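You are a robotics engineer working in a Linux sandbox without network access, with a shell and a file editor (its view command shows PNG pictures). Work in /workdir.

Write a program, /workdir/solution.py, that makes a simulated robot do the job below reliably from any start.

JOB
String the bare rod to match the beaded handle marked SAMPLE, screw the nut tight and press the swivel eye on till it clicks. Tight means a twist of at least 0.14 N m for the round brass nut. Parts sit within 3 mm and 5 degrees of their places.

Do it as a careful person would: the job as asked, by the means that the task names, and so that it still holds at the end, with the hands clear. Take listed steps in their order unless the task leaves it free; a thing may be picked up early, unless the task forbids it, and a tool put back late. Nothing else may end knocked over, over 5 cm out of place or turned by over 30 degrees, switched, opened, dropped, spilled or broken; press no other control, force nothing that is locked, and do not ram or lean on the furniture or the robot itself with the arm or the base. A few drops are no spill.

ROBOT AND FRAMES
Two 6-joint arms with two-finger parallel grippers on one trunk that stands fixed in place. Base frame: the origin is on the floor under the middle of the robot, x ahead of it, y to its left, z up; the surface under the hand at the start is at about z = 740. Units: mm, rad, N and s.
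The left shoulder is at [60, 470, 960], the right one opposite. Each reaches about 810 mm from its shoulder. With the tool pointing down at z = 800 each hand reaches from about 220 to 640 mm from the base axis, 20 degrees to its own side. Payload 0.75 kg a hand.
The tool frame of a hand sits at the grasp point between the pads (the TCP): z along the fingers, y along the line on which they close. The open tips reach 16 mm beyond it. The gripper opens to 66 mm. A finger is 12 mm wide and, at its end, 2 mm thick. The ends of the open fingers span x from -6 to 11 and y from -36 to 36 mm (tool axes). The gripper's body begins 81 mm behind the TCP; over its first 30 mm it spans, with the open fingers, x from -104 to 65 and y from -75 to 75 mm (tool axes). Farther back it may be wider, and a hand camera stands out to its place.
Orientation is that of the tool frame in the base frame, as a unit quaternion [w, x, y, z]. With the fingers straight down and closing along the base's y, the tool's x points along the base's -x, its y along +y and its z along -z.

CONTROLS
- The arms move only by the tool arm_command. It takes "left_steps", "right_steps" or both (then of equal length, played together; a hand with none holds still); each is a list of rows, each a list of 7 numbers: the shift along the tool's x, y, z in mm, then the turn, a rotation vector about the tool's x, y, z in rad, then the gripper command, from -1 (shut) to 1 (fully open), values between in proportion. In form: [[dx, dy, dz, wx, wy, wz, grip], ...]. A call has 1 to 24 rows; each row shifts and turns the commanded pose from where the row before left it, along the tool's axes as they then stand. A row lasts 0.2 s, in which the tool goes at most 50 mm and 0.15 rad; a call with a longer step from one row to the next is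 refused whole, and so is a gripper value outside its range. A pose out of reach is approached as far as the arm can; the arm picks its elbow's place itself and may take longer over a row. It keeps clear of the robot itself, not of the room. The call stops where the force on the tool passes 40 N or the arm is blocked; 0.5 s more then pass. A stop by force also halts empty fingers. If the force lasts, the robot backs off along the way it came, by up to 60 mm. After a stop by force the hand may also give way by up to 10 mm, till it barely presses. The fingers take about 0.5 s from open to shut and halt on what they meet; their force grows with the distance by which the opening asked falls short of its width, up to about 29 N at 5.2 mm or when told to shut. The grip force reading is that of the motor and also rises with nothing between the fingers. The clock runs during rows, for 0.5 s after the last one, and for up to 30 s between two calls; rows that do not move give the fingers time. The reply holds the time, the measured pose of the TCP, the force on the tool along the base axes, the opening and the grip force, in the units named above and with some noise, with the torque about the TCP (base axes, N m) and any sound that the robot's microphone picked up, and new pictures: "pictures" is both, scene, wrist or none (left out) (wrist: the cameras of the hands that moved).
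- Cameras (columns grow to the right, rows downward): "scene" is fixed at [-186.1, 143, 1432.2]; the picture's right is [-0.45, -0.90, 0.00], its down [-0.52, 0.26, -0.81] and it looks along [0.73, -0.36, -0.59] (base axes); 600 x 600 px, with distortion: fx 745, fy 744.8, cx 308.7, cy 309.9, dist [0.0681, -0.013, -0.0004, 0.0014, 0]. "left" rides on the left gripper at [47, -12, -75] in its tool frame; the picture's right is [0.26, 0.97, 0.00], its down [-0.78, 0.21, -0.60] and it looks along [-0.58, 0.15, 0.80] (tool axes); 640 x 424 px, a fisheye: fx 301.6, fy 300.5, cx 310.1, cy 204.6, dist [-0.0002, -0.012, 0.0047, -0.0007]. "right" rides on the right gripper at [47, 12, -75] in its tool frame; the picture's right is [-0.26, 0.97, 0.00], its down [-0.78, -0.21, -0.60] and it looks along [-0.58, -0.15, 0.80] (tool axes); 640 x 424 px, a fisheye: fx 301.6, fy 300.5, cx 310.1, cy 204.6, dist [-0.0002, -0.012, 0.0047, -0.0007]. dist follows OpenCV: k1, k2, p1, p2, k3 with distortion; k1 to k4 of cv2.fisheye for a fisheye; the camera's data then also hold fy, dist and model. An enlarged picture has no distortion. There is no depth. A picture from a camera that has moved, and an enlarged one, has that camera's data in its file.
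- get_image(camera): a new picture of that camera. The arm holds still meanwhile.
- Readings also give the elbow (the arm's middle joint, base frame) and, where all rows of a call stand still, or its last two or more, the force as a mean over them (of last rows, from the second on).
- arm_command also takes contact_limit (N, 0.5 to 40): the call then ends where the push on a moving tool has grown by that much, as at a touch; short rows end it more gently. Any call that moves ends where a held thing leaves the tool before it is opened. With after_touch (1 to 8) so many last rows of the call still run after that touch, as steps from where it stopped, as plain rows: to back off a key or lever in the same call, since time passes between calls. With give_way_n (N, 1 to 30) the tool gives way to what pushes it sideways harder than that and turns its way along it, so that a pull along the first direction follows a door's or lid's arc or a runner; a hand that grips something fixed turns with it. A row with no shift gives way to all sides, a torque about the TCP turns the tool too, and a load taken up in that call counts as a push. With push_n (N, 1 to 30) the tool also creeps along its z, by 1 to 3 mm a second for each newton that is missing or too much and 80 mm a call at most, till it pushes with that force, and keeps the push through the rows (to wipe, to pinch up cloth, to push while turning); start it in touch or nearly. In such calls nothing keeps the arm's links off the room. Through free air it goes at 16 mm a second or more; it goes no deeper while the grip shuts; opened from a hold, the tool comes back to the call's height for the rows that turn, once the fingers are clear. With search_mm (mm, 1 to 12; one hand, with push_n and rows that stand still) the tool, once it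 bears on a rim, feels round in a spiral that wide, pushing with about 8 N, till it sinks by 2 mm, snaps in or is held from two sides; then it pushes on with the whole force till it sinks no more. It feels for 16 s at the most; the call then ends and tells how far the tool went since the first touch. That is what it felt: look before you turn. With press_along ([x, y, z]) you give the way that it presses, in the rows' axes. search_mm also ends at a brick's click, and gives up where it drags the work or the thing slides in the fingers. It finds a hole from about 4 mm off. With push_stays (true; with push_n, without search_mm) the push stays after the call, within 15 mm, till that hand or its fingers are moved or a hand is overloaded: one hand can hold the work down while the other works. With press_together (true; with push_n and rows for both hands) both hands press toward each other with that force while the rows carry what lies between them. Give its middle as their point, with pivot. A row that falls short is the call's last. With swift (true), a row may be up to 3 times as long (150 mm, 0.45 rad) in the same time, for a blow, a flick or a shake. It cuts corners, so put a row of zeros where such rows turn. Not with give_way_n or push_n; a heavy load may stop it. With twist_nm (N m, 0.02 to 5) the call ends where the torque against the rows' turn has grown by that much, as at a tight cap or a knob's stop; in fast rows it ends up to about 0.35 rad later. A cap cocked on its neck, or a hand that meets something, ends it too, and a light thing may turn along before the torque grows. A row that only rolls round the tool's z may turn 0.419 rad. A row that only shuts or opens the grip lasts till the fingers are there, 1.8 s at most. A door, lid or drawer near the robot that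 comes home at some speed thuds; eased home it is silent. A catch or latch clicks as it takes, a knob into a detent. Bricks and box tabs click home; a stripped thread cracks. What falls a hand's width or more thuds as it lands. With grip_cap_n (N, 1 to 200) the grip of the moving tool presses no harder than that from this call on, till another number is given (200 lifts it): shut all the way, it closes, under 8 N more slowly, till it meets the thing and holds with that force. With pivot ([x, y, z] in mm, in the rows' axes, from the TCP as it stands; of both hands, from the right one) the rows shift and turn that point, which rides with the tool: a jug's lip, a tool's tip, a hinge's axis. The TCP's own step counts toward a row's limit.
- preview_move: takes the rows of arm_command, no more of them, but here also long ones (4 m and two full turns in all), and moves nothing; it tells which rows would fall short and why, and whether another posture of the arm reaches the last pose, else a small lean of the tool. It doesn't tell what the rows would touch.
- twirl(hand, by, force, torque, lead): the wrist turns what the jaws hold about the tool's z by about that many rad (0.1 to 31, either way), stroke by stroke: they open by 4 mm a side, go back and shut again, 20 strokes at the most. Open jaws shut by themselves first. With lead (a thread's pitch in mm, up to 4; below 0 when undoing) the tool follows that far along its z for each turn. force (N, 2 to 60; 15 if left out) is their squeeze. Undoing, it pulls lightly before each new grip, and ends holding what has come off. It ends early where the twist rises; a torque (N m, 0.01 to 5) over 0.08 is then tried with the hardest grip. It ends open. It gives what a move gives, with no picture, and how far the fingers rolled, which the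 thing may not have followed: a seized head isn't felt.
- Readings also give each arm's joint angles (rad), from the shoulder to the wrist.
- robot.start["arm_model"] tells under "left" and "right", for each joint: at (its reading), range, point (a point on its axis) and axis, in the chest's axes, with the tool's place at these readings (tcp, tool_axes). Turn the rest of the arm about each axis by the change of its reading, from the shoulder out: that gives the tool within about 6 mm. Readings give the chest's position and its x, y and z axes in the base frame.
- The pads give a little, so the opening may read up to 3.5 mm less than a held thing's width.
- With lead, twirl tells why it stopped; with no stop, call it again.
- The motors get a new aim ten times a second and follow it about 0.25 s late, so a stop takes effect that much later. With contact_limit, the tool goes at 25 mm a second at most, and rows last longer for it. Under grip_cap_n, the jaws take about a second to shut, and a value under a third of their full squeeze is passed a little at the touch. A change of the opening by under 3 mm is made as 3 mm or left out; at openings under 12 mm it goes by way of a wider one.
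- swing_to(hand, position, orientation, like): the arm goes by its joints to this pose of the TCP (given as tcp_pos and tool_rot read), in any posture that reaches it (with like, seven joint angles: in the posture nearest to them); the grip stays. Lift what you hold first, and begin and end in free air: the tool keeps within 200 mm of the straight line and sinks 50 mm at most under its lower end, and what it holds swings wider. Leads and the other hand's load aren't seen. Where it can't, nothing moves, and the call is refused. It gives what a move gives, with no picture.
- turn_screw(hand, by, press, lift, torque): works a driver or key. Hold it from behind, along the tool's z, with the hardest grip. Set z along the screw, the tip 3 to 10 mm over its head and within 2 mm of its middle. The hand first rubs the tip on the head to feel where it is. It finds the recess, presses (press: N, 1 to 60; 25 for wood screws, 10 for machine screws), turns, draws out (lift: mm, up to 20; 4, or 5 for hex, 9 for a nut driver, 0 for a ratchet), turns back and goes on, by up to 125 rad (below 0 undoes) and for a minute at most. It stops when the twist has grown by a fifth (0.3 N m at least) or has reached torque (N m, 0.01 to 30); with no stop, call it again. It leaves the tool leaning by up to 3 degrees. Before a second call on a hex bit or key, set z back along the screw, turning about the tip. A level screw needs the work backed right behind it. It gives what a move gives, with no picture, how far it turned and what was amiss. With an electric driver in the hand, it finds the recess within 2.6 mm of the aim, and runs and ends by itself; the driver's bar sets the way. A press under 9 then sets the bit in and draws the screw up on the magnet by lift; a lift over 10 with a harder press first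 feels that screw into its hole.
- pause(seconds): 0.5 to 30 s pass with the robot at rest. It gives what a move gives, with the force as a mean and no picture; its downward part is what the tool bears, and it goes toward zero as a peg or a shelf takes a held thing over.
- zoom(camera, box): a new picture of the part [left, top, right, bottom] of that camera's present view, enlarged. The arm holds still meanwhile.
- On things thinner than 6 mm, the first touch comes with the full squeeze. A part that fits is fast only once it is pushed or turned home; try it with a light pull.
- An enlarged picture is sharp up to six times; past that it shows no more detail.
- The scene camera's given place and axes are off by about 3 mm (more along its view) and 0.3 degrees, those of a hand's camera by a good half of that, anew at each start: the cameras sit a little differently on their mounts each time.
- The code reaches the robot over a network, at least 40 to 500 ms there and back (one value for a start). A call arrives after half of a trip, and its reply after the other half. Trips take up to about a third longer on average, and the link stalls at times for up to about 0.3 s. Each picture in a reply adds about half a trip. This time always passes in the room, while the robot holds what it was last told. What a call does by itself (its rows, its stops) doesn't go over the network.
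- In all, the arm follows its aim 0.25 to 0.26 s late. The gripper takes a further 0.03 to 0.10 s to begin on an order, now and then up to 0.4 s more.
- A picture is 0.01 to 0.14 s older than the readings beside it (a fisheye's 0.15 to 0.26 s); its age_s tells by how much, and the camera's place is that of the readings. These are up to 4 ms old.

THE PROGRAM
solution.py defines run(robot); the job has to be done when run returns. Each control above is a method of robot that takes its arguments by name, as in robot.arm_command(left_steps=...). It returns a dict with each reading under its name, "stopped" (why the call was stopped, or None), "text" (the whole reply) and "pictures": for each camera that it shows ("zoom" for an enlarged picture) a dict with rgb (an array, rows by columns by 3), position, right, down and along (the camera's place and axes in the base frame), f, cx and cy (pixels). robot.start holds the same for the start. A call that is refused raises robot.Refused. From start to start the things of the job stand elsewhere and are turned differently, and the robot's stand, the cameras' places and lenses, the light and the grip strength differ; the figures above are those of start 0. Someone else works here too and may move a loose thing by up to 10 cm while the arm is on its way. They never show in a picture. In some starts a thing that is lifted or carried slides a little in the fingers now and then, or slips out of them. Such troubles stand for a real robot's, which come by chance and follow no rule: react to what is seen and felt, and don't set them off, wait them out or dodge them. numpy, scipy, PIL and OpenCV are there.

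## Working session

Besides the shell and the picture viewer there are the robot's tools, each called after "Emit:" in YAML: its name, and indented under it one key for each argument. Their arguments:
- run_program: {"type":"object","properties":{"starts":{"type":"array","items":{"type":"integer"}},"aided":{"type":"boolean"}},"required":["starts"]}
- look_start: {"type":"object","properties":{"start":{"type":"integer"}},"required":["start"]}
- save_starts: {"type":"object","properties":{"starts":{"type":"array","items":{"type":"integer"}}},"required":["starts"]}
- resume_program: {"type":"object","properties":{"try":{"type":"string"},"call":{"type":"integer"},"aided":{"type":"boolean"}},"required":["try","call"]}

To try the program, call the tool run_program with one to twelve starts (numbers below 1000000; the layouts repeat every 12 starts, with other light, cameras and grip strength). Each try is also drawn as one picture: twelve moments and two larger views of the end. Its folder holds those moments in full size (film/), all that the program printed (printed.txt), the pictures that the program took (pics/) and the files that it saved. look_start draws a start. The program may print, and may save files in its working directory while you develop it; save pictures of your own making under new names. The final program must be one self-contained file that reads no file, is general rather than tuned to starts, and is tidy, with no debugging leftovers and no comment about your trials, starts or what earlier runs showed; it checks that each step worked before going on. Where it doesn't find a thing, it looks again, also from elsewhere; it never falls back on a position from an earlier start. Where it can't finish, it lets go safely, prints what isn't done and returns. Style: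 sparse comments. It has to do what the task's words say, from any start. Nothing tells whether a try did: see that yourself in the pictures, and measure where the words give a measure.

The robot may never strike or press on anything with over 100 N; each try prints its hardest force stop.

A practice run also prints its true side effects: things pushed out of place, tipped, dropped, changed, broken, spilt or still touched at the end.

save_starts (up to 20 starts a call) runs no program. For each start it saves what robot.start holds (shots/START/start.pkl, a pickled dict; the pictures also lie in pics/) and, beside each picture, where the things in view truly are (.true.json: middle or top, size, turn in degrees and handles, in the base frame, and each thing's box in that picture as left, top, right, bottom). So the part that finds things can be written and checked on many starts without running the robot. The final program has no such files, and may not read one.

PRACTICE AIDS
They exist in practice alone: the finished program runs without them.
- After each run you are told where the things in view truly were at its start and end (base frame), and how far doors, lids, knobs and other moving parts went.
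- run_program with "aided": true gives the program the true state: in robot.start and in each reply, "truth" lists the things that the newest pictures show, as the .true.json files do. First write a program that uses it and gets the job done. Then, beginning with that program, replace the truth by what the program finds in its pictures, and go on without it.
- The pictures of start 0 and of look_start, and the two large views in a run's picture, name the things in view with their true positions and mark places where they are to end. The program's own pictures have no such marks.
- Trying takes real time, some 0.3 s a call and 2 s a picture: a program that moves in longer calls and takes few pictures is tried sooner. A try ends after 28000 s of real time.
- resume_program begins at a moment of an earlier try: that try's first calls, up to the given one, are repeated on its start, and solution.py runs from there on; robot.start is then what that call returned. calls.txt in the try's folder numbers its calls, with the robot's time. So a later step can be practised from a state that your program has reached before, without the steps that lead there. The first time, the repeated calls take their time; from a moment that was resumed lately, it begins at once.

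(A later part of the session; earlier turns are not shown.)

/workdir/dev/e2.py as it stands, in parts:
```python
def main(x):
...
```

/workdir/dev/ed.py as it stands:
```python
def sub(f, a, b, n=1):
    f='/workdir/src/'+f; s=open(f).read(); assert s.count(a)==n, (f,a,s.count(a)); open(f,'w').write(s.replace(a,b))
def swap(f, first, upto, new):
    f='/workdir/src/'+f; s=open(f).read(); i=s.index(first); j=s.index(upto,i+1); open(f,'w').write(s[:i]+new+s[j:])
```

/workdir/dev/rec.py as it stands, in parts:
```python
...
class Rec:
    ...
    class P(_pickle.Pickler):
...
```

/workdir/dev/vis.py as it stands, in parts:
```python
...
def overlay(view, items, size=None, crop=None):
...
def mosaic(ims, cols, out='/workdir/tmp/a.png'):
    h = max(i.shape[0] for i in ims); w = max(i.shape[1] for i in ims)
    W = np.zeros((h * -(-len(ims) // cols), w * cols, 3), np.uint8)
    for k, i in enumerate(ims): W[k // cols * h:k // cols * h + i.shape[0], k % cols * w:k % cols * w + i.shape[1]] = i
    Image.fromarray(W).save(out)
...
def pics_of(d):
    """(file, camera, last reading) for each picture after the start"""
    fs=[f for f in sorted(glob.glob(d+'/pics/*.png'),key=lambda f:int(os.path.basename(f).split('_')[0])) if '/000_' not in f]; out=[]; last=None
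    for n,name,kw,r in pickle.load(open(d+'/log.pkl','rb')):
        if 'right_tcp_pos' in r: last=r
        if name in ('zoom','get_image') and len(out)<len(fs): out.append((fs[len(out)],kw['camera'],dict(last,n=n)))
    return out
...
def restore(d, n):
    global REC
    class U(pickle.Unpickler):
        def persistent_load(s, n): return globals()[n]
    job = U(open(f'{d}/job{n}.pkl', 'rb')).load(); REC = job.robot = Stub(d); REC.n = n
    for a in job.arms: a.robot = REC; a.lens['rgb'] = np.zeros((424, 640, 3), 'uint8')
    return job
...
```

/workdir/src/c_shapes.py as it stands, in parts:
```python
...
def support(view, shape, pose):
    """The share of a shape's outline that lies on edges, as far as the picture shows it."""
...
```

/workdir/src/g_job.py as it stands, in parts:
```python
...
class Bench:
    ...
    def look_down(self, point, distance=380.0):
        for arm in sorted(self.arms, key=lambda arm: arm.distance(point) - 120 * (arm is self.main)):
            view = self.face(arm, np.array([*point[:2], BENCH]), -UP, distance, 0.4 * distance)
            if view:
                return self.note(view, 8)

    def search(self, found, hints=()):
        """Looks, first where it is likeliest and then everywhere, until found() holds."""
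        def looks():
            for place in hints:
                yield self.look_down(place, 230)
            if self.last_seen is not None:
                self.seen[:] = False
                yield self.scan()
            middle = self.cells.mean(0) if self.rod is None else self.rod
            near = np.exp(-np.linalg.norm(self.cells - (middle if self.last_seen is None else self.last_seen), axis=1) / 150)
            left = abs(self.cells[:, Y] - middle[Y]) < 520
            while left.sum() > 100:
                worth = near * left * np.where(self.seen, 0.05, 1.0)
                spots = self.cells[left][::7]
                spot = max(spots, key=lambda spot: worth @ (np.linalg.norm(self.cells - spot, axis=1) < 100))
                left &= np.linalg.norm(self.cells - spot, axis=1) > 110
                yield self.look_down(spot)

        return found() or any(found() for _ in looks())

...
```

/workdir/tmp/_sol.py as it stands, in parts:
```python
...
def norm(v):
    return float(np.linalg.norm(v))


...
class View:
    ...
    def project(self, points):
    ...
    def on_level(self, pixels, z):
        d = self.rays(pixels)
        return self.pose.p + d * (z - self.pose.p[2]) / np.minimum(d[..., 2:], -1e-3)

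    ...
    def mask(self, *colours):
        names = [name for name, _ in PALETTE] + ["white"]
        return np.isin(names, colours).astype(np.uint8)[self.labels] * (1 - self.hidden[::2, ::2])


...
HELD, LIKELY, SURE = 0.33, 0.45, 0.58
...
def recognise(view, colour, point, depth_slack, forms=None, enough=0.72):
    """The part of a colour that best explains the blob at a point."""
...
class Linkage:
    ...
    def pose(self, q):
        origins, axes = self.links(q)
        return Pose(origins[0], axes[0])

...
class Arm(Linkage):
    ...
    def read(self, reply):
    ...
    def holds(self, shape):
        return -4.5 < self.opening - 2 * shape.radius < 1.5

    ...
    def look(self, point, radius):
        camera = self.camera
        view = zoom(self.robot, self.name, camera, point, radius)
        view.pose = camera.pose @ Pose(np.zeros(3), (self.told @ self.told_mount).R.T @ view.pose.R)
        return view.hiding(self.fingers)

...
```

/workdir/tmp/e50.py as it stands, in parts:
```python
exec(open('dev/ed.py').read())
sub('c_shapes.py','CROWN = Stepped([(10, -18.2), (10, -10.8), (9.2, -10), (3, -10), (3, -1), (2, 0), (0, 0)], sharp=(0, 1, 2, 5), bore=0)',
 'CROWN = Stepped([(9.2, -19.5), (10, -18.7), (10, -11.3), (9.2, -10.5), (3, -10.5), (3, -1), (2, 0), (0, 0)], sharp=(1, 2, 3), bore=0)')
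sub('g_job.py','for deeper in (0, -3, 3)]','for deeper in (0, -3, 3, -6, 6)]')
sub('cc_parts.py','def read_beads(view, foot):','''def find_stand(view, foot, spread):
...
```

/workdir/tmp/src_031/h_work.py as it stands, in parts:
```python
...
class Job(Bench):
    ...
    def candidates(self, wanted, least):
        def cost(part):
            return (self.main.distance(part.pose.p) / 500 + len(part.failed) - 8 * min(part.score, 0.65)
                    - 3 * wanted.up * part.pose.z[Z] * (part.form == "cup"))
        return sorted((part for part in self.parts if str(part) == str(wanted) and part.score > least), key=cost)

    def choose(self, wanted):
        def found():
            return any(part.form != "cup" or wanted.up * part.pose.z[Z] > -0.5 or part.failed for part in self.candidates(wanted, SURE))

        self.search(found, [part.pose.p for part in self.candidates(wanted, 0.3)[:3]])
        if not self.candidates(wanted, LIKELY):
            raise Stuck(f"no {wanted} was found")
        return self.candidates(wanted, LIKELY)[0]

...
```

```bash
cd /workdir && cat src/f_room.py src/d_kin.py
```

```text
# ---------------------------------------------------------------- the room and the ways through it

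def balls(points, radius):
    points = np.reshape(points, (-1, 3))
    return np.column_stack([points, np.full(len(points), radius)])


DECK_EDGE = np.array([180.0, 0.0, 833.0])
DECK = np.vstack([balls([DECK_EDGE + (-0.8 * r, y, -0.8 * r - down) for y in np.arange(-600, 601, 1.2 * r)], r) for r, down in ((10, 0), (30, 25))])


def stand_balls(foot):
    slabs = [(PLATE, PLATE[Z]), (BLOCK, BLOCK[Z]), (BLOCK, 30)]
    return balls([foot + (x, y, z - 3) for (a, b, _), z in slabs for x in np.linspace(2.5 - a, a - 2.5, int(a / 2.5))
                  for y in np.linspace(2.5 - b, b - 2.5, int(b / 2.5)) if min(a - abs(x), b - abs(y)) < (20 if z == PLATE[Z] else 3)], 3.3)


def post_balls(place, top, radius, bottom=BENCH + 40):
    return balls([(*place[:2], z) for z in np.arange(top - radius / 2, bottom, -radius * 0.7)], radius)


class Grasp:
    """A way to take a part: the tool's axes, its place relative to the part's middle, and the opening to come with."""

    def __init__(self, R, offset, opening, cost):
        self.R, self.offset, self.opening, self.cost = R, offset, opening, cost

    def over(self, part, height=0.0):
        return Pose(part.pose.p + self.offset + height * square_to(self.R[:, Y], UP), self.R)


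def grips(part):
    """Tool axes and offsets that put the pads on a part's round wall, clear of what it rests on, and how poor each is."""
    axis = UP if part.flat else part.axis
    on_end = axis[Z] > 0.5
    normal = axis if on_end else UP
    depth = min(7.0, (-part.shape.foot if on_end else part.shape.radius - 1.5) - 1.4)
    level = heading(0) if part.flat else unit(np.cross(axis, UP))
    around, skew, lean = (v.reshape(-1, 1) for v in np.meshgrid(np.arange(48) * np.pi / 24, np.arange(-2, 3) * depth / 50, np.arange(-14, 15) * 0.07))
    y = unit(np.cos(around) * level + np.sin(around) * np.cross(axis, level) + skew * axis)
    z = np.cos(lean) * square_to(y, -UP) + np.sin(lean) * np.cross(y, square_to(y, -UP))
    x = np.cross(y, z)
    slant = -x @ normal[:, None]
    aside = 3 * np.clip(slant / 0.4, -1, 1)
    ends = ((4.75 - abs(aside)) * abs(slant) - depth) * square_to(y, normal) - aside * x
    floor = part.shape.foot if part.flat else part.skin[:, Z].min() - part.pose.p[Z]
    lift = np.maximum(0, floor + 1.3 - ends[:, Z] + 4.75 * abs(x[:, Z]) + (part.shape.radius + 8) * abs(y[:, Z]))
    good = (abs(y[:, Z]) < 0.55) & (lift < 0.7 * depth)
    axes = np.stack([x, y, z], -1)
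    return axes[good], (ends + np.outer(lift, UP) - axes @ ENDS)[good], (8 * abs(skew[:, 0]) + 2 * lift / depth)[good]


def shortfall(value, wanted):
    return np.maximum(0.0, 1 - value / wanted) ** 2


def plan_grasp(arm, part, solid, maybe, bias, slack=0.0, near=None):
    """The best way to take a part among solid balls, shunning the `maybe` balls; bias(axes) adds costs of its own."""
    axes, offsets, costs = grips(part)
    heights = np.array([[0], [20], [45], [80]]) * square_to(axes[..., Y], UP)[:, None]
    ways = arm.joints(Pose(part.pose.p + offsets[:, None] + heights, axes[:, None]))
    ease, q = np.minimum(arm.ease(ways), 3 * (ways[..., 2] - 0.26)).min(1), ways[:, 0]
    costs += bias(axes) + 1.5 * np.arccos(-axes[:, Z, Z].clip(-1)) ** 2 + 0.06 * q[:, 5] ** 2 + 0.05 * q[:, 3] ** 2
    costs += 2 * shortfall(ease, 0.42) + 1.5 * shortfall(ease, 0.06)
    if part.flat:
        costs += 2 * shortfall(np.linalg.norm((offsets + axes @ arm.mount.p)[:, :2], axis=1) / 140, 2 * GLARE_ANGLE)
    if near is not None:
        costs += 0.3 * abs(q - near)[:, [3, 5]].sum(1)
    best, width = None, 2 * part.shape.radius
    hoop = balls(part.pose(part.shape.skin[part.shape.skin[:, Z] > 8]) if part.form == "eye" else [], 0)
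    for k in sorted(np.flatnonzero(ease > -0.025), key=lambda k: costs[k]):
        cost, postures = costs[k], ways[k]
        if best and cost > best.cost:
            break
        gaps = arm.gaps(postures[:1], width + 9, solid)[0]
        if gaps.min() + slack < 0.3 or best and cost + 5 * shortfall(gaps[:, FINGER_BOXES:].min(), 32) > best.cost:
            continue
        cost += 3 * shortfall(arm.gaps(postures[:1], width + 2, hoop)[0].min(), 1.5)
        cost += 2 * shortfall(sight_gap(arm.pose(postures[2])(arm.mount.p), part.pose.p, solid), 12)
        for spare in (16, 9):
            gaps, lowest = arm.gaps(postures, width + spare, solid)
            fingers, body = gaps[:, :FINGER_BOXES].min() + slack, gaps[:, FINGER_BOXES:].min()
            if fingers < 0.3 or body + slack < 3 or lowest[:, FINGER_BOXES:].min() < BENCH + 14:
                continue
            total = (cost + 0.04 * (16 - spare) + 3 * shortfall(fingers, 7) + 5 * shortfall(body, 32)
                     + 2 * shortfall(arm.gaps(postures[:1], width + spare, maybe)[0].min(), 5))
            if not best or total < best.cost:
                best = Grasp(axes[k], offsets[k], width + spare, total)
            if total - cost < 0.25:
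                break
    return best


def sight_gap(eye, point, solid):
    """How near the line of sight passes to any ball, leaving out its last stretch."""
    along, length = unit(point - eye), norm(point - eye)
    ahead = np.clip((solid[:, :3] - eye) @ along, 0, length - 25)
    return float((np.linalg.norm(solid[:, :3] - eye - ahead[:, None] * along, axis=1) - solid[:, 3]).min(initial=60))


def plan_view(arm, point, direction, distance, solid):
    """A pose from which the hand camera sees a point, about along this direction and from this far; or None."""
    gaze = unit([-0.26, -0.07 * np.sign(arm.mount.p[Y]), 1])
    ways = []
    for yaw, lean, roll, far in product(np.arange(-4, 5) * 0.35, np.arange(-3, 6) * 0.17, (-0.7, 0, 0.7), (0.8, 1, 1.3, 1.7)):
        R = leaning(arm.azimuth(point) + yaw, lean, roll)
        cost = 6 * angle(R @ gaze, direction) ** 2 + abs(far - 1) + 0.1 * roll ** 2 + 0.1 * yaw ** 2
        ways.append((cost, Pose(point - R @ (far * distance * gaze + arm.mount.p), R)))
    best = (np.inf, None)
    for cost, pose in sorted(ways, key=lambda way: way[0]):
        if cost > best[0]:
            break
        q = arm.joints(pose)
        if arm.ease(q) > 0.15 and q[2] > 0.36 and headroom(arm, q[None], solid)[0] > 30:
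            others = solid[np.linalg.norm(solid[:, :2] - point[:2], axis=1) > 10]
            cost += 2 * shortfall(sight_gap(pose(arm.mount.p), point, others), 25)
            best = min(best, (cost, pose), key=lambda way: way[0])
    return best[1]


def subdivide(arm, corners, pace):
    postures = [corners[0]]
    for a, b in zip(corners, corners[1:]):
        origins, axes = arm.links(np.linspace(a, b, 5))
        length = max(np.linalg.norm(np.diff(path, axis=0), axis=1).sum() for path in (*origins[:2], 250 * axes[0][..., X], 250 * axes[0][..., Y]))
        postures += list(np.linspace(a, b, int(length / pace) + 2)[1:])
    return np.array(postures)


def headroom(arm, postures, solid):
    """For each posture, how far the arm and its load are from everything."""
    gaps, lowest = arm.gaps(postures, max(arm.jaws, arm.opening), solid)
    room = np.minimum(gaps, lowest - BENCH - 8).min(1)
    if arm.load:
        origins, axes = arm.links(postures)
        middle = origins[0] + axes[0] @ arm.load.pose.p
        nearest = (np.linalg.norm(middle[:, None] - solid[:, :3], axis=-1) - solid[:, 3]).min(1)
        room = np.minimum(room, np.minimum(nearest, middle[:, Z] - BENCH - 8) - arm.load.shape.extent)
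    return room


def plan_way(arm, goal, solid):
    """Postures at the corners of a way from where the arm is to a goal posture."""
    start = arm.q
    ends = headroom(arm, np.array([start, goal]), solid)

    def cost(vias):
        if any(arm.ease(via) < min(0.0, arm.ease(start), arm.ease(goal)) for via in vias):
            return np.inf, 0.0
        postures = subdivide(arm, [start, *vias, goal], 20)
        steps = np.arange(len(postures))
        wanted = np.minimum(35, np.minimum(ends[0] + 2 * steps, ends[1] + 2 * steps[::-1]))
        room = headroom(arm, postures, solid)
        return len(postures) + (np.maximum(wanted - room, 0) ** 2).sum() / 8, (room - np.minimum(wanted - 4, wanted * 0.55)).min()

    def detours(q):
        raised = q + np.array([0, -1, 0, 0, 1, 0]) * max(0.1, (BENCH + 330 - arm.pose(q).p[Z]) / 480)
        tucked = [arm.joints(Pose([*(arm.shoulder + 290 * heading(q[0]))[:2], z], leaning(q[0], 0, q[5] / 2)))
                  for z in (max(arm.pose(q).p[Z], BENCH + 110), BENCH + 330)]
        above = arm.joints(Pose([*arm.pose(q).p[:2], BENCH + 330], arm.pose(q).R))
        return q, np.clip(raised, *arm.limits), np.r_[q[0], raised[1], q[2:]], above, *tucked

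    best, vias = cost([]), []
    if best[0] > len(subdivide(arm, [start, goal], 20)) + 2:
        pairs = [(len(subdivide(arm, [start, *pair, goal], 20)), pair) for pair in product(detours(start), detours(goal))]
        for length, pair in sorted(pairs, key=lambda entry: entry[0]):
            if length < best[0] and (tried := cost(pair))[0] < best[0]:
                best, vias = tried, pair
        vias = np.array(vias) if len(vias) else np.linspace(start, goal, 4)[1:3]
        chance = np.random.default_rng(0)
        for attempt in range(200):
            if attempt > 12 and best[1] > 0:
                break
            other = vias + chance.normal(0, 0.15, vias.shape) * chance.integers(0, 2, vias.shape)
            if (tried := cost(other))[0] < best[0]:
                best, vias = tried, other
    if best[1] < 0:
        raise Setback(f"no clear way for the {arm.name} arm")
    return [start, *vias, goal]


def travel(arm, pose, solid):
    """Takes the tool to a pose round whatever is in the way, the slower the nearer it comes to things."""
    goal = arm.joints(pose)
    if arm.ease(goal) < -0.04:
        raise Setback(f"the {arm.name} arm can't go there")
    arm.take_aim()
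    if abs(goal - arm.q).max() < 0.025:
        return
    postures = subdivide(arm, plan_way(arm, goal, solid), 8)
    pace = np.interp(np.arange(len(postures)), np.arange(0, len(postures), 3), np.clip(headroom(arm, postures[::3], solid) - 8, 9, 32))
    clock = np.cumsum(8 / np.minimum(pace, 10 + 4 * np.arange(len(postures))[::-1]))
    ticks = np.linspace(clock[0], clock[-1], int(clock[-1] - clock[0]) + 2)[1:]
    arm.follow(list(np.column_stack([np.interp(ticks, clock, joint) for joint in postures.T])))


# ---------------------------------------------------------------- kinematics

ENDS = np.array([4.0, 0.0, 16.0])


def about(axis, a):
    c, s = np.cos(a), np.sin(a)
    i, j = (axis + 1) % 3, (axis + 2) % 3
    R = np.zeros(np.shape(a) + (3, 3))
    R[..., axis, axis], R[..., i, i], R[..., j, j], R[..., j, i], R[..., i, j] = 1, c, c, s, -s
    return R


def leaning(azimuth, lean, roll=0.0):
    """Tool axes with the fingers down and leaning out toward an azimuth; unrolled, the camera trails."""
    return about(Z, azimuth) @ about(Y, np.pi - lean) @ about(Z, roll)


class Linkage:
    """Joints: waist, upper arm from upright, elbow bend, forearm roll, wrist pitch, wrist roll."""

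    def __init__(self, model, chest):
        point = np.array(model["point"])
        self.shoulder = point[1] + chest
        self.upper, self.fore = norm(point[3] - point[1]), norm(point[5] - point[3])
        self.hand = norm(model["tcp"] - point[5])
        kink = model["at"][3] - angle(point[3] - point[1], point[5] - point[3])
        side = np.sign(model["axis"][0][2])
        self.index, self.sign, self.zero = [0, 1, 3, 4, 5, 6], np.array([side, 1, 1, side, 1, side]), np.array([0, kink, -kink, 0, 0, 0])
        self.limits = np.sort(np.array(model["range"])[self.index].T * self.sign + self.zero, axis=0)
        self.limits[0, 2], self.limits[0, 4] = 0.05, 0.25
        self.limits[:, [1, 5]] += (0.03, 0.12), (-0.03, -0.12)

    def azimuth(self, point):
        return float(np.arctan2(point[1] - self.shoulder[1], point[0] - self.shoulder[0]))

    def distance(self, point):
        return norm(np.asarray(point)[:2] - self.shoulder[:2])

    def links(self, q):
        """Origins and axes of the tool, the wrist link and the lower and upper forearm."""
        q = np.moveaxis(np.asarray(q), -1, 0)
        waist = about(Z, q[0])
        elbow = self.shoulder + self.upper * (waist @ about(Y, q[1]))[..., Z]
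        upper = waist @ about(Y, q[1] + q[2])
        wrist = elbow + self.fore * upper[..., Z]
        lower = upper @ about(Z, q[3])
        link = lower @ about(Y, q[4])
        return (wrist + self.hand * link[..., Z], wrist, wrist, elbow), (link @ about(Z, q[5]), link, lower, upper)

    def pose(self, q):
        origins, axes = self.links(q)
        return Pose(origins[0], axes[0])

    def jacobian(self, q, point):
        """Shift (rows 0-2) and turn (rows 3-5) per radian of each joint, for a point that rides with the tool."""
        (_, wrist, _, elbow), (_, link, _, upper) = self.links(q)
        axes = np.array([UP, upper[:, Y], upper[:, Y], upper[:, Z], link[:, Y], link[:, Z]])
        return np.hstack([np.cross(axes, point - np.array([self.shoulder] * 2 + [elbow] + [wrist] * 3)), axes]).T

    def joints(self, pose):
        """Joint angles for a pose, or for many at once; beyond reach, the elbow's bend is below zero."""
        x, y, z = np.moveaxis(pose.p - self.hand * pose.z - self.shoulder, -1, 0)
        cosine = (x * x + y * y + z * z - self.upper ** 2 - self.fore ** 2) / (2 * self.upper * self.fore)
        bend, waist = np.arccos(np.clip(cosine, -1, 1)), np.arctan2(y, x)
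        lift = np.arctan2(np.hypot(x, y), z) - np.arctan2(self.fore * np.sin(bend), self.upper + self.fore * np.cos(bend))
        W = np.einsum("...ki,...kj->ij...", about(Z, waist) @ about(Y, lift + bend), pose.R)
        return np.stack([waist, lift, bend - np.maximum(cosine - 1, 0), np.arctan2(W[1, 2], W[0, 2]),
                         np.arccos(np.clip(W[2, 2], -1, 1)), np.arctan2(W[2, 1], -W[2, 0])], -1)

    def ease(self, q):
        """How far (rad) postures are from the joint limits and from a straight wrist or elbow."""
        return np.minimum(q - self.limits[0], self.limits[1] - q).min(-1)

    def in_reach(self, pose):
        """The pose, leaning out about the fingers' ends as far as the reach asks for."""
        ends = pose(ENDS)
        leans = (pose.turned(turn(lean * heading(self.azimuth(ends) - np.pi / 2)), ends) for lean in np.arange(0, 0.6, 0.01))
        return next((leant for leant in leans if self.joints(leant)[2] > 0.4), pose)

    def upright(self, point, roll, local=ENDS):
        """The pose with the fingers down that has a point of the tool at a place."""
        return self.in_reach(Pose(point, leaning(self.azimuth(point), 0, roll)) @ Pose(-np.array(local)))


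def body_boxes(opening, camera_side):
    """Boxes around the arm, as (link, x0, x1, y0, y1, z0, z1); the first FINGER_BOXES are the fingers' ends."""
    half = opening / 2
    fingers = [(0, -0.8 - 0.35 * (16 - z0), 8.8 + 0.23 * (16 - z0), *sorted((s * half, s * (half + 1.8 + 0.4 * (16 - z0)))), z0, z1)
               for z0, z1 in ((13, 16), (8, 13), (0, 8), (-14, 0), (-32, -14)) for s in (1, -1)]
    roots = [(0, -27, 28, *sorted((s * half, s * (half + 28))), -81, -32) for s in (1, -1)]
    return np.array(fingers + roots + [
        (0, -20, 20, -75, 75, -106, -81), (0, -28, 28, -50, 50, -106, -81), (0, -36, 36, -22, 22, -106, -81),
        (0, -25, 25, -32, 32, -135, -106), (0, 20, 66, *sorted((-2 * camera_side, 25 * camera_side)), -95, -70),
        (0, -106, -60, -23, 23, -150, -98), (0, -60, -25, -20, 20, -140, -112), (1, -26, 26, -30, 30, -15, 66),
        (2, -20, 20, -36, 36, -100, 15), (3, -18, 18, -20, 20, 0, 200), (3, -25, 25, -52, 52, -20, 60)])


FINGER_BOXES = 10
CORNERS = np.array(list(product((-1, 1), repeat=3)))
FINGER = np.array([(x, y, z) for z, xs, ys in ((16.3, (-1.2, 9.2), (-0.4, 2.2)), (-45, (-22, 24), (0, 26))) for x in xs for y in ys])
```

```bash
cd /workdir && grep -n "brass nut\|== fetch\|SETBACK" runs/031_start32/trace.txt | sed -E 's/^([0-9]+):  note ([0-9]+).*(brass nut \[[^]]*\] [0-9.]+).*/note \2 \3/' | cut -c1-110 | head -70
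```

```text
note 11 brass nut [462. 287. 740.] 0.45
note 15 brass nut [ 783. -341.  741.] 0.39
note 16 brass nut [ 782. -341.  742.] 0.41
note 17 brass nut [460. 232. 741.] 0.33
note 18 brass nut [461. 287. 741.] 0.44
note 19 brass nut [464. 286. 741.] 0.31
note 21 brass nut [ 464. -221.  748.] 0.42
note 22 brass nut [ 463. -220.  748.] 0.45
note 24 brass nut [462. 287. 741.] 0.38
note 25 brass nut [461. 287. 741.] 0.40
note 26 brass nut [461. 287. 741.] 0.41
35:== fetch brass cup [544.78 161.07 750.62] 0.75 call 38 t 147.5
56:== fetch brass cup [409.12 134.71 745.72] 0.9 call 60 t 184.4
note 64 brass nut [513. 256. 743.] 0.35
88:== fetch brown bead [ 598.73 -392.    753.42] 0.79 call 91 t 240.9
121:== fetch cream spacer [569.    12.52 745.41] 0.59 call 120 t 279.6
153:SETBACK 148 the cream spacer did not go onto the rod
170:== fetch black bead [ 362.1  -322.73  750.45] 0.85 call 168 t 353.1
205:== fetch teal spacer [ 645.2  -423.76  744.63] 0.75 call 199 t 390.9
note 234 brass nut [ 622. -221.  750.] 0.36
241:== fetch red bead [ 317.1  -425.01  755.86] 0.79 call 236 t 461.4
258:== fetch red bead [ 304.45 -150.61  757.69] 0.9 call 254 t 486.6
266:SETBACK 258 the red bead is not where it was
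268:== fetch red bead [ 240.61 -198.97  755.36] 0.84 call 261 t 496.1
298:== fetch teal spacer [606.98 -52.35 743.62] 0.75 call 287 t 537.0
329:== fetch black bead [ 638.11 -193.53  740.62] 0.7 call 318 t 590.8
350:== fetch black bead [ 303.89 -146.35  751.66] 0.9 call 342 t 641.5
note 378 brass nut [463. 287. 741.] 0.36
note 383 brass nut [461. 232. 741.] 0.32
note 384 brass nut [461. 287. 741.] 0.43
note 387 brass nut [ 464. -220.  749.] 0.49
note 389 brass nut [462. 287. 741.] 0.39
note 390 brass nut [461. 287. 741.] 0.40
note 400 brass nut [ 622. -220.  744.] 0.35
note 404 brass nut [ 612. -218.  749.] 0.34
404:== fetch cream spacer [ 718.28 -317.47  746.43] 0.64 call 404 t 796.4
440:== fetch brown bead [481.63 -45.75 748.54] 0.79 call 437 t 848.2
473:== fetch brass cup [ 458.39 -422.09  749.64] 0.79 call 466 t 886.5
503:== fetch brass nut [ 607.97 -284.61  750.26] 0.58 call 492 t 919.2
note 495 brass nut [ 602. -276.  755.] 0.33
506:  inspect 495 brass nut 0.33 [ 601.74 -275.75  755.03] [-6.23  8.86  4.76] 3.21
507:SETBACK 495 the brass nut is not where it was
note 501 brass nut [ 600. -278.  753.] 0.55
note 512 brass nut [463. 287. 741.] 0.33
note 517 brass nut [461. 232. 741.] 0.30
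note 518 brass nut [461. 287. 741.] 0.43
note 523 brass nut [462. 287. 741.] 0.38
note 524 brass nut [461. 287. 741.] 0.40
note 526 brass nut [ 612. -223.  749.] 0.36
note 534 brass nut [ 601. -280.  746.] 0.52
note 550 brass nut [ 600. -279.  753.] 0.53
note 561 brass nut [498. 247. 748.] 0.35
557:== fetch brass nut [ 623.53 -238.74  745.48] 0.53 call 588 t 1216.9
note 592 brass nut [ 602. -279.  753.] 0.63
561:  inspect 592 brass nut 0.17 [ 631.42 -241.73  735.88] [ 7.89 -2.99 -9.6 ] 28.78
562:SETBACK 592 the brass nut is not where it was
note 595 brass nut [ 617. -221.  751.] 0.31
564:== fetch brass nut [ 463.85 -219.51  748.7 ] 0.49 call 595 t 1246.8
567:  inspect 597 brass nut 0.05 [ 464.16 -220.08  756.91] [ 0.31 -0.57  8.21] 38.23
568:SETBACK 597 the brass nut is not where it was
note 600 brass nut [ 619. -220.  745.] 0.37
570:== fetch brass nut [ 603.91 -279.17  745.82] 0.6 call 600 t 1265.5
note 604 brass nut [ 602. -277.  754.] 0.65
574:  inspect 604 brass nut 0.66 [ 602.61 -277.21  754.03] [-1.3   1.96  8.21] 3.25
577:  inspect 606 brass nut 0.82 [ 602.6  -277.9   753.35] [ 0.02 -0.67 -0.6 ] 1.01
580:  inspect 608 brass nut 0.85 [ 602.73 -277.44  753.53] [0.12 0.42 0.15] 1.1
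602:  spot 630 brass nut 0.79 0.93 [-0.57  0.09 -0.43] [0. 0. 1.]
603:  spot 632 brass nut 0.81 0.88 [-1.29 -1.18 -0.57] [0.01 0.01 1.  ]
640:  spot 691 brass nut 0.8 0.82 [-0.16 -0.04 -2.06] [0.01 0.01 1.  ]
641:== fetch brass eye [ 479.69 -204.93  756.44] 0.67 call 691 t 1435.2
```

```bash
cd /workdir && sed -n 60,100p dev/vis.py; cat > tmp/t51.py <<'EOF'
exec(open('dev/vis.py').read())
col={'bench':(0,90,0),'board':(90,110,160),'wood':(200,160,110),'brass':(200,160,0),'yellow':(255,255,0),'brown':(120,60,0),'red':(255,0,0),'black':(0,0,0),'cream':(255,255,255),'teal':(0,200,200),'pink':(255,130,200),'white':(150,255,150)}
d='runs/031_start32'; P={r['n']:(f,r) for f,c,r in pics_of(d)}; a=[];b=[]
job=restore(d,495)
for n in (495,501,534,604):
    job.main.read(P[n][1]); REC.n=n; v=job.main.look(job.rod,50)
    p=recognise(v,'brass',v.on_level(v.project(np.array([601,-278,753.])),750),12,['nut'])
    print(n,p.score,p.pose.p,support(v,p.shape,p.pose))
    a.append(overlay(v,[(p.shape,p.pose)],300,30))
    v.rgb=cv2.resize(sum(v.mask(c)[...,None]*np.uint8(k) for c,k in col.items()),tuple(v.size),interpolation=0); b.append(overlay(v,[(p.shape,p.pose)],300,30))
mosaic(a+b,4)
EOF
python3 tmp/t51.py
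```

```text
    for a in job.arms: a.robot = REC; a.lens['rgb'] = np.zeros((424, 640, 3), 'uint8')
    return job
def saves(d): return sorted(int(f.split('job')[-1][:-4]) for f in glob.glob(d + '/job*.pkl'))
495 0.32866217393844277 [ 601.71 -275.8   755.1 ] 0.6900683938312029
501 0.5442781799817411 [ 599.64 -277.64  752.57] 0.6601531660986317
534 0.5170383297635799 [ 601.35 -279.42  746.53] 0.6593933406996787
604 0.6459855942840264 [ 602.49 -277.27  753.84] 0.7446960366830729
```

View /workdir/tmp/a.png

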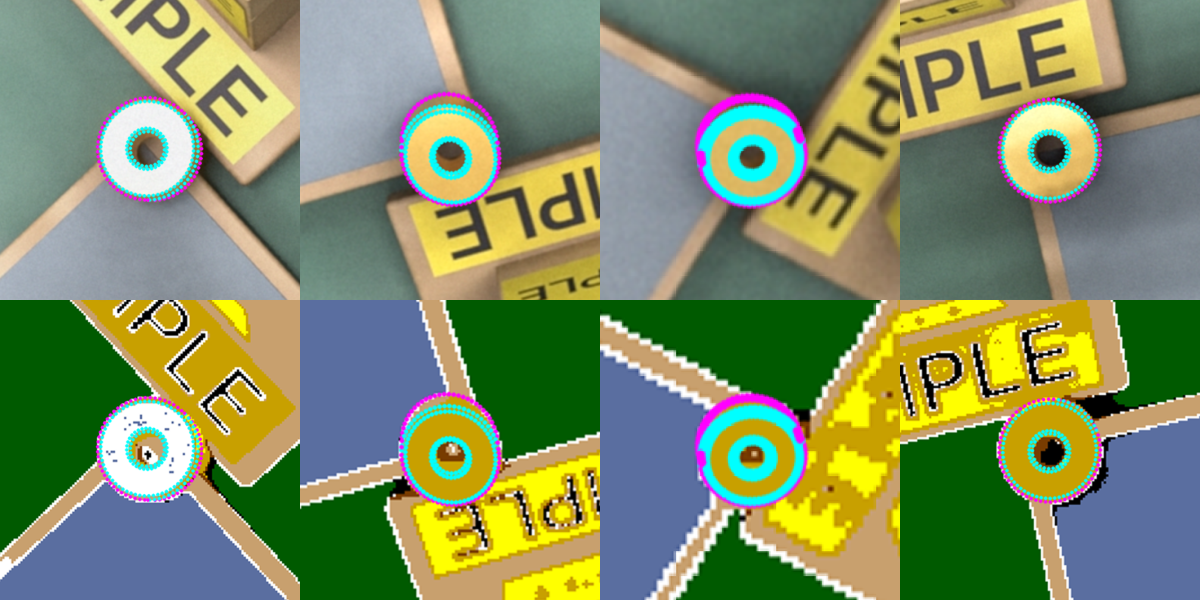

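```bash
cd /workdir && cat > tmp/e51.py <<'EOF'
exec(open('dev/ed.py').read())
swap('g_job.py','    def search(self','            if self.last_seen is not None:\n                self.seen','''    def search(self, found, hints=lambda least: ()):
        """Looks, first where it is likeliest and then everywhere, until found() holds."""
        tried = []

        def closer_looks(least, distance):
            for place in hints(least):
                if all(norm(place - old) > 20 or distance < far for old, far in tried):
                    tried.append((place, distance))
                    yield self.look_down(place, distance)

        def looks():
            yield from closer_looks(0.3, 230)
            yield from closer_looks(LIKELY, 150)
''')
sub('g_job.py','''            while left.sum() > 100:
''','''            while left.sum() > 100:
                yield from closer_looks(LIKELY, 150)
''')
sub('h_work.py','self.search(found, [part.pose.p for part in self.candidates(wanted, 0.3)[:3]])','self.search(found, lambda least: [part.pose.p for part in self.candidates(wanted, least)[:3]])')
EOF
grep -c closer_looks src/g_job.py; grep -q closer_looks src/g_job.py || python3 tmp/e51.py; ./mk.sh && rm -rf tmp/src_032 && cp -r src tmp/src_032 && sed -n '/def search/,/def two_stands/p' src/g_job.py
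```

```text
0
    def search(self, found, hints=lambda least: ()):
        """Looks, first where it is likeliest and then everywhere, until found() holds."""
        tried = []

        def closer_looks(least, distance):
            for place in hints(least):
                if all(norm(place - old) > 20 or distance < far for old, far in tried):
                    tried.append((place, distance))
                    yield self.look_down(place, distance)

        def looks():
            yield from closer_looks(0.3, 230)
            yield from closer_looks(LIKELY, 150)
            if self.last_seen is not None:
                self.seen[:] = False
                yield self.scan()
            middle = self.cells.mean(0) if self.rod is None else self.rod
            near = np.exp(-np.linalg.norm(self.cells - (middle if self.last_seen is None else self.last_seen), axis=1) / 150)
            left = abs(self.cells[:, Y] - middle[Y]) < 520
            while left.sum() > 100:
                yield from closer_looks(LIKELY, 150)
                worth = near * left * np.where(self.seen, 0.05, 1.0)
                spots = self.cells[left][::7]
                spot = max(spots, key=lambda spot: worth @ (np.linalg.norm(self.cells - spot, axis=1) < 100))
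                left &= np.linalg.norm(self.cells - spot, axis=1) > 110
                yield self.look_down(spot)

        return found() or any(found() for _ in looks())

    def two_stands(self):
```

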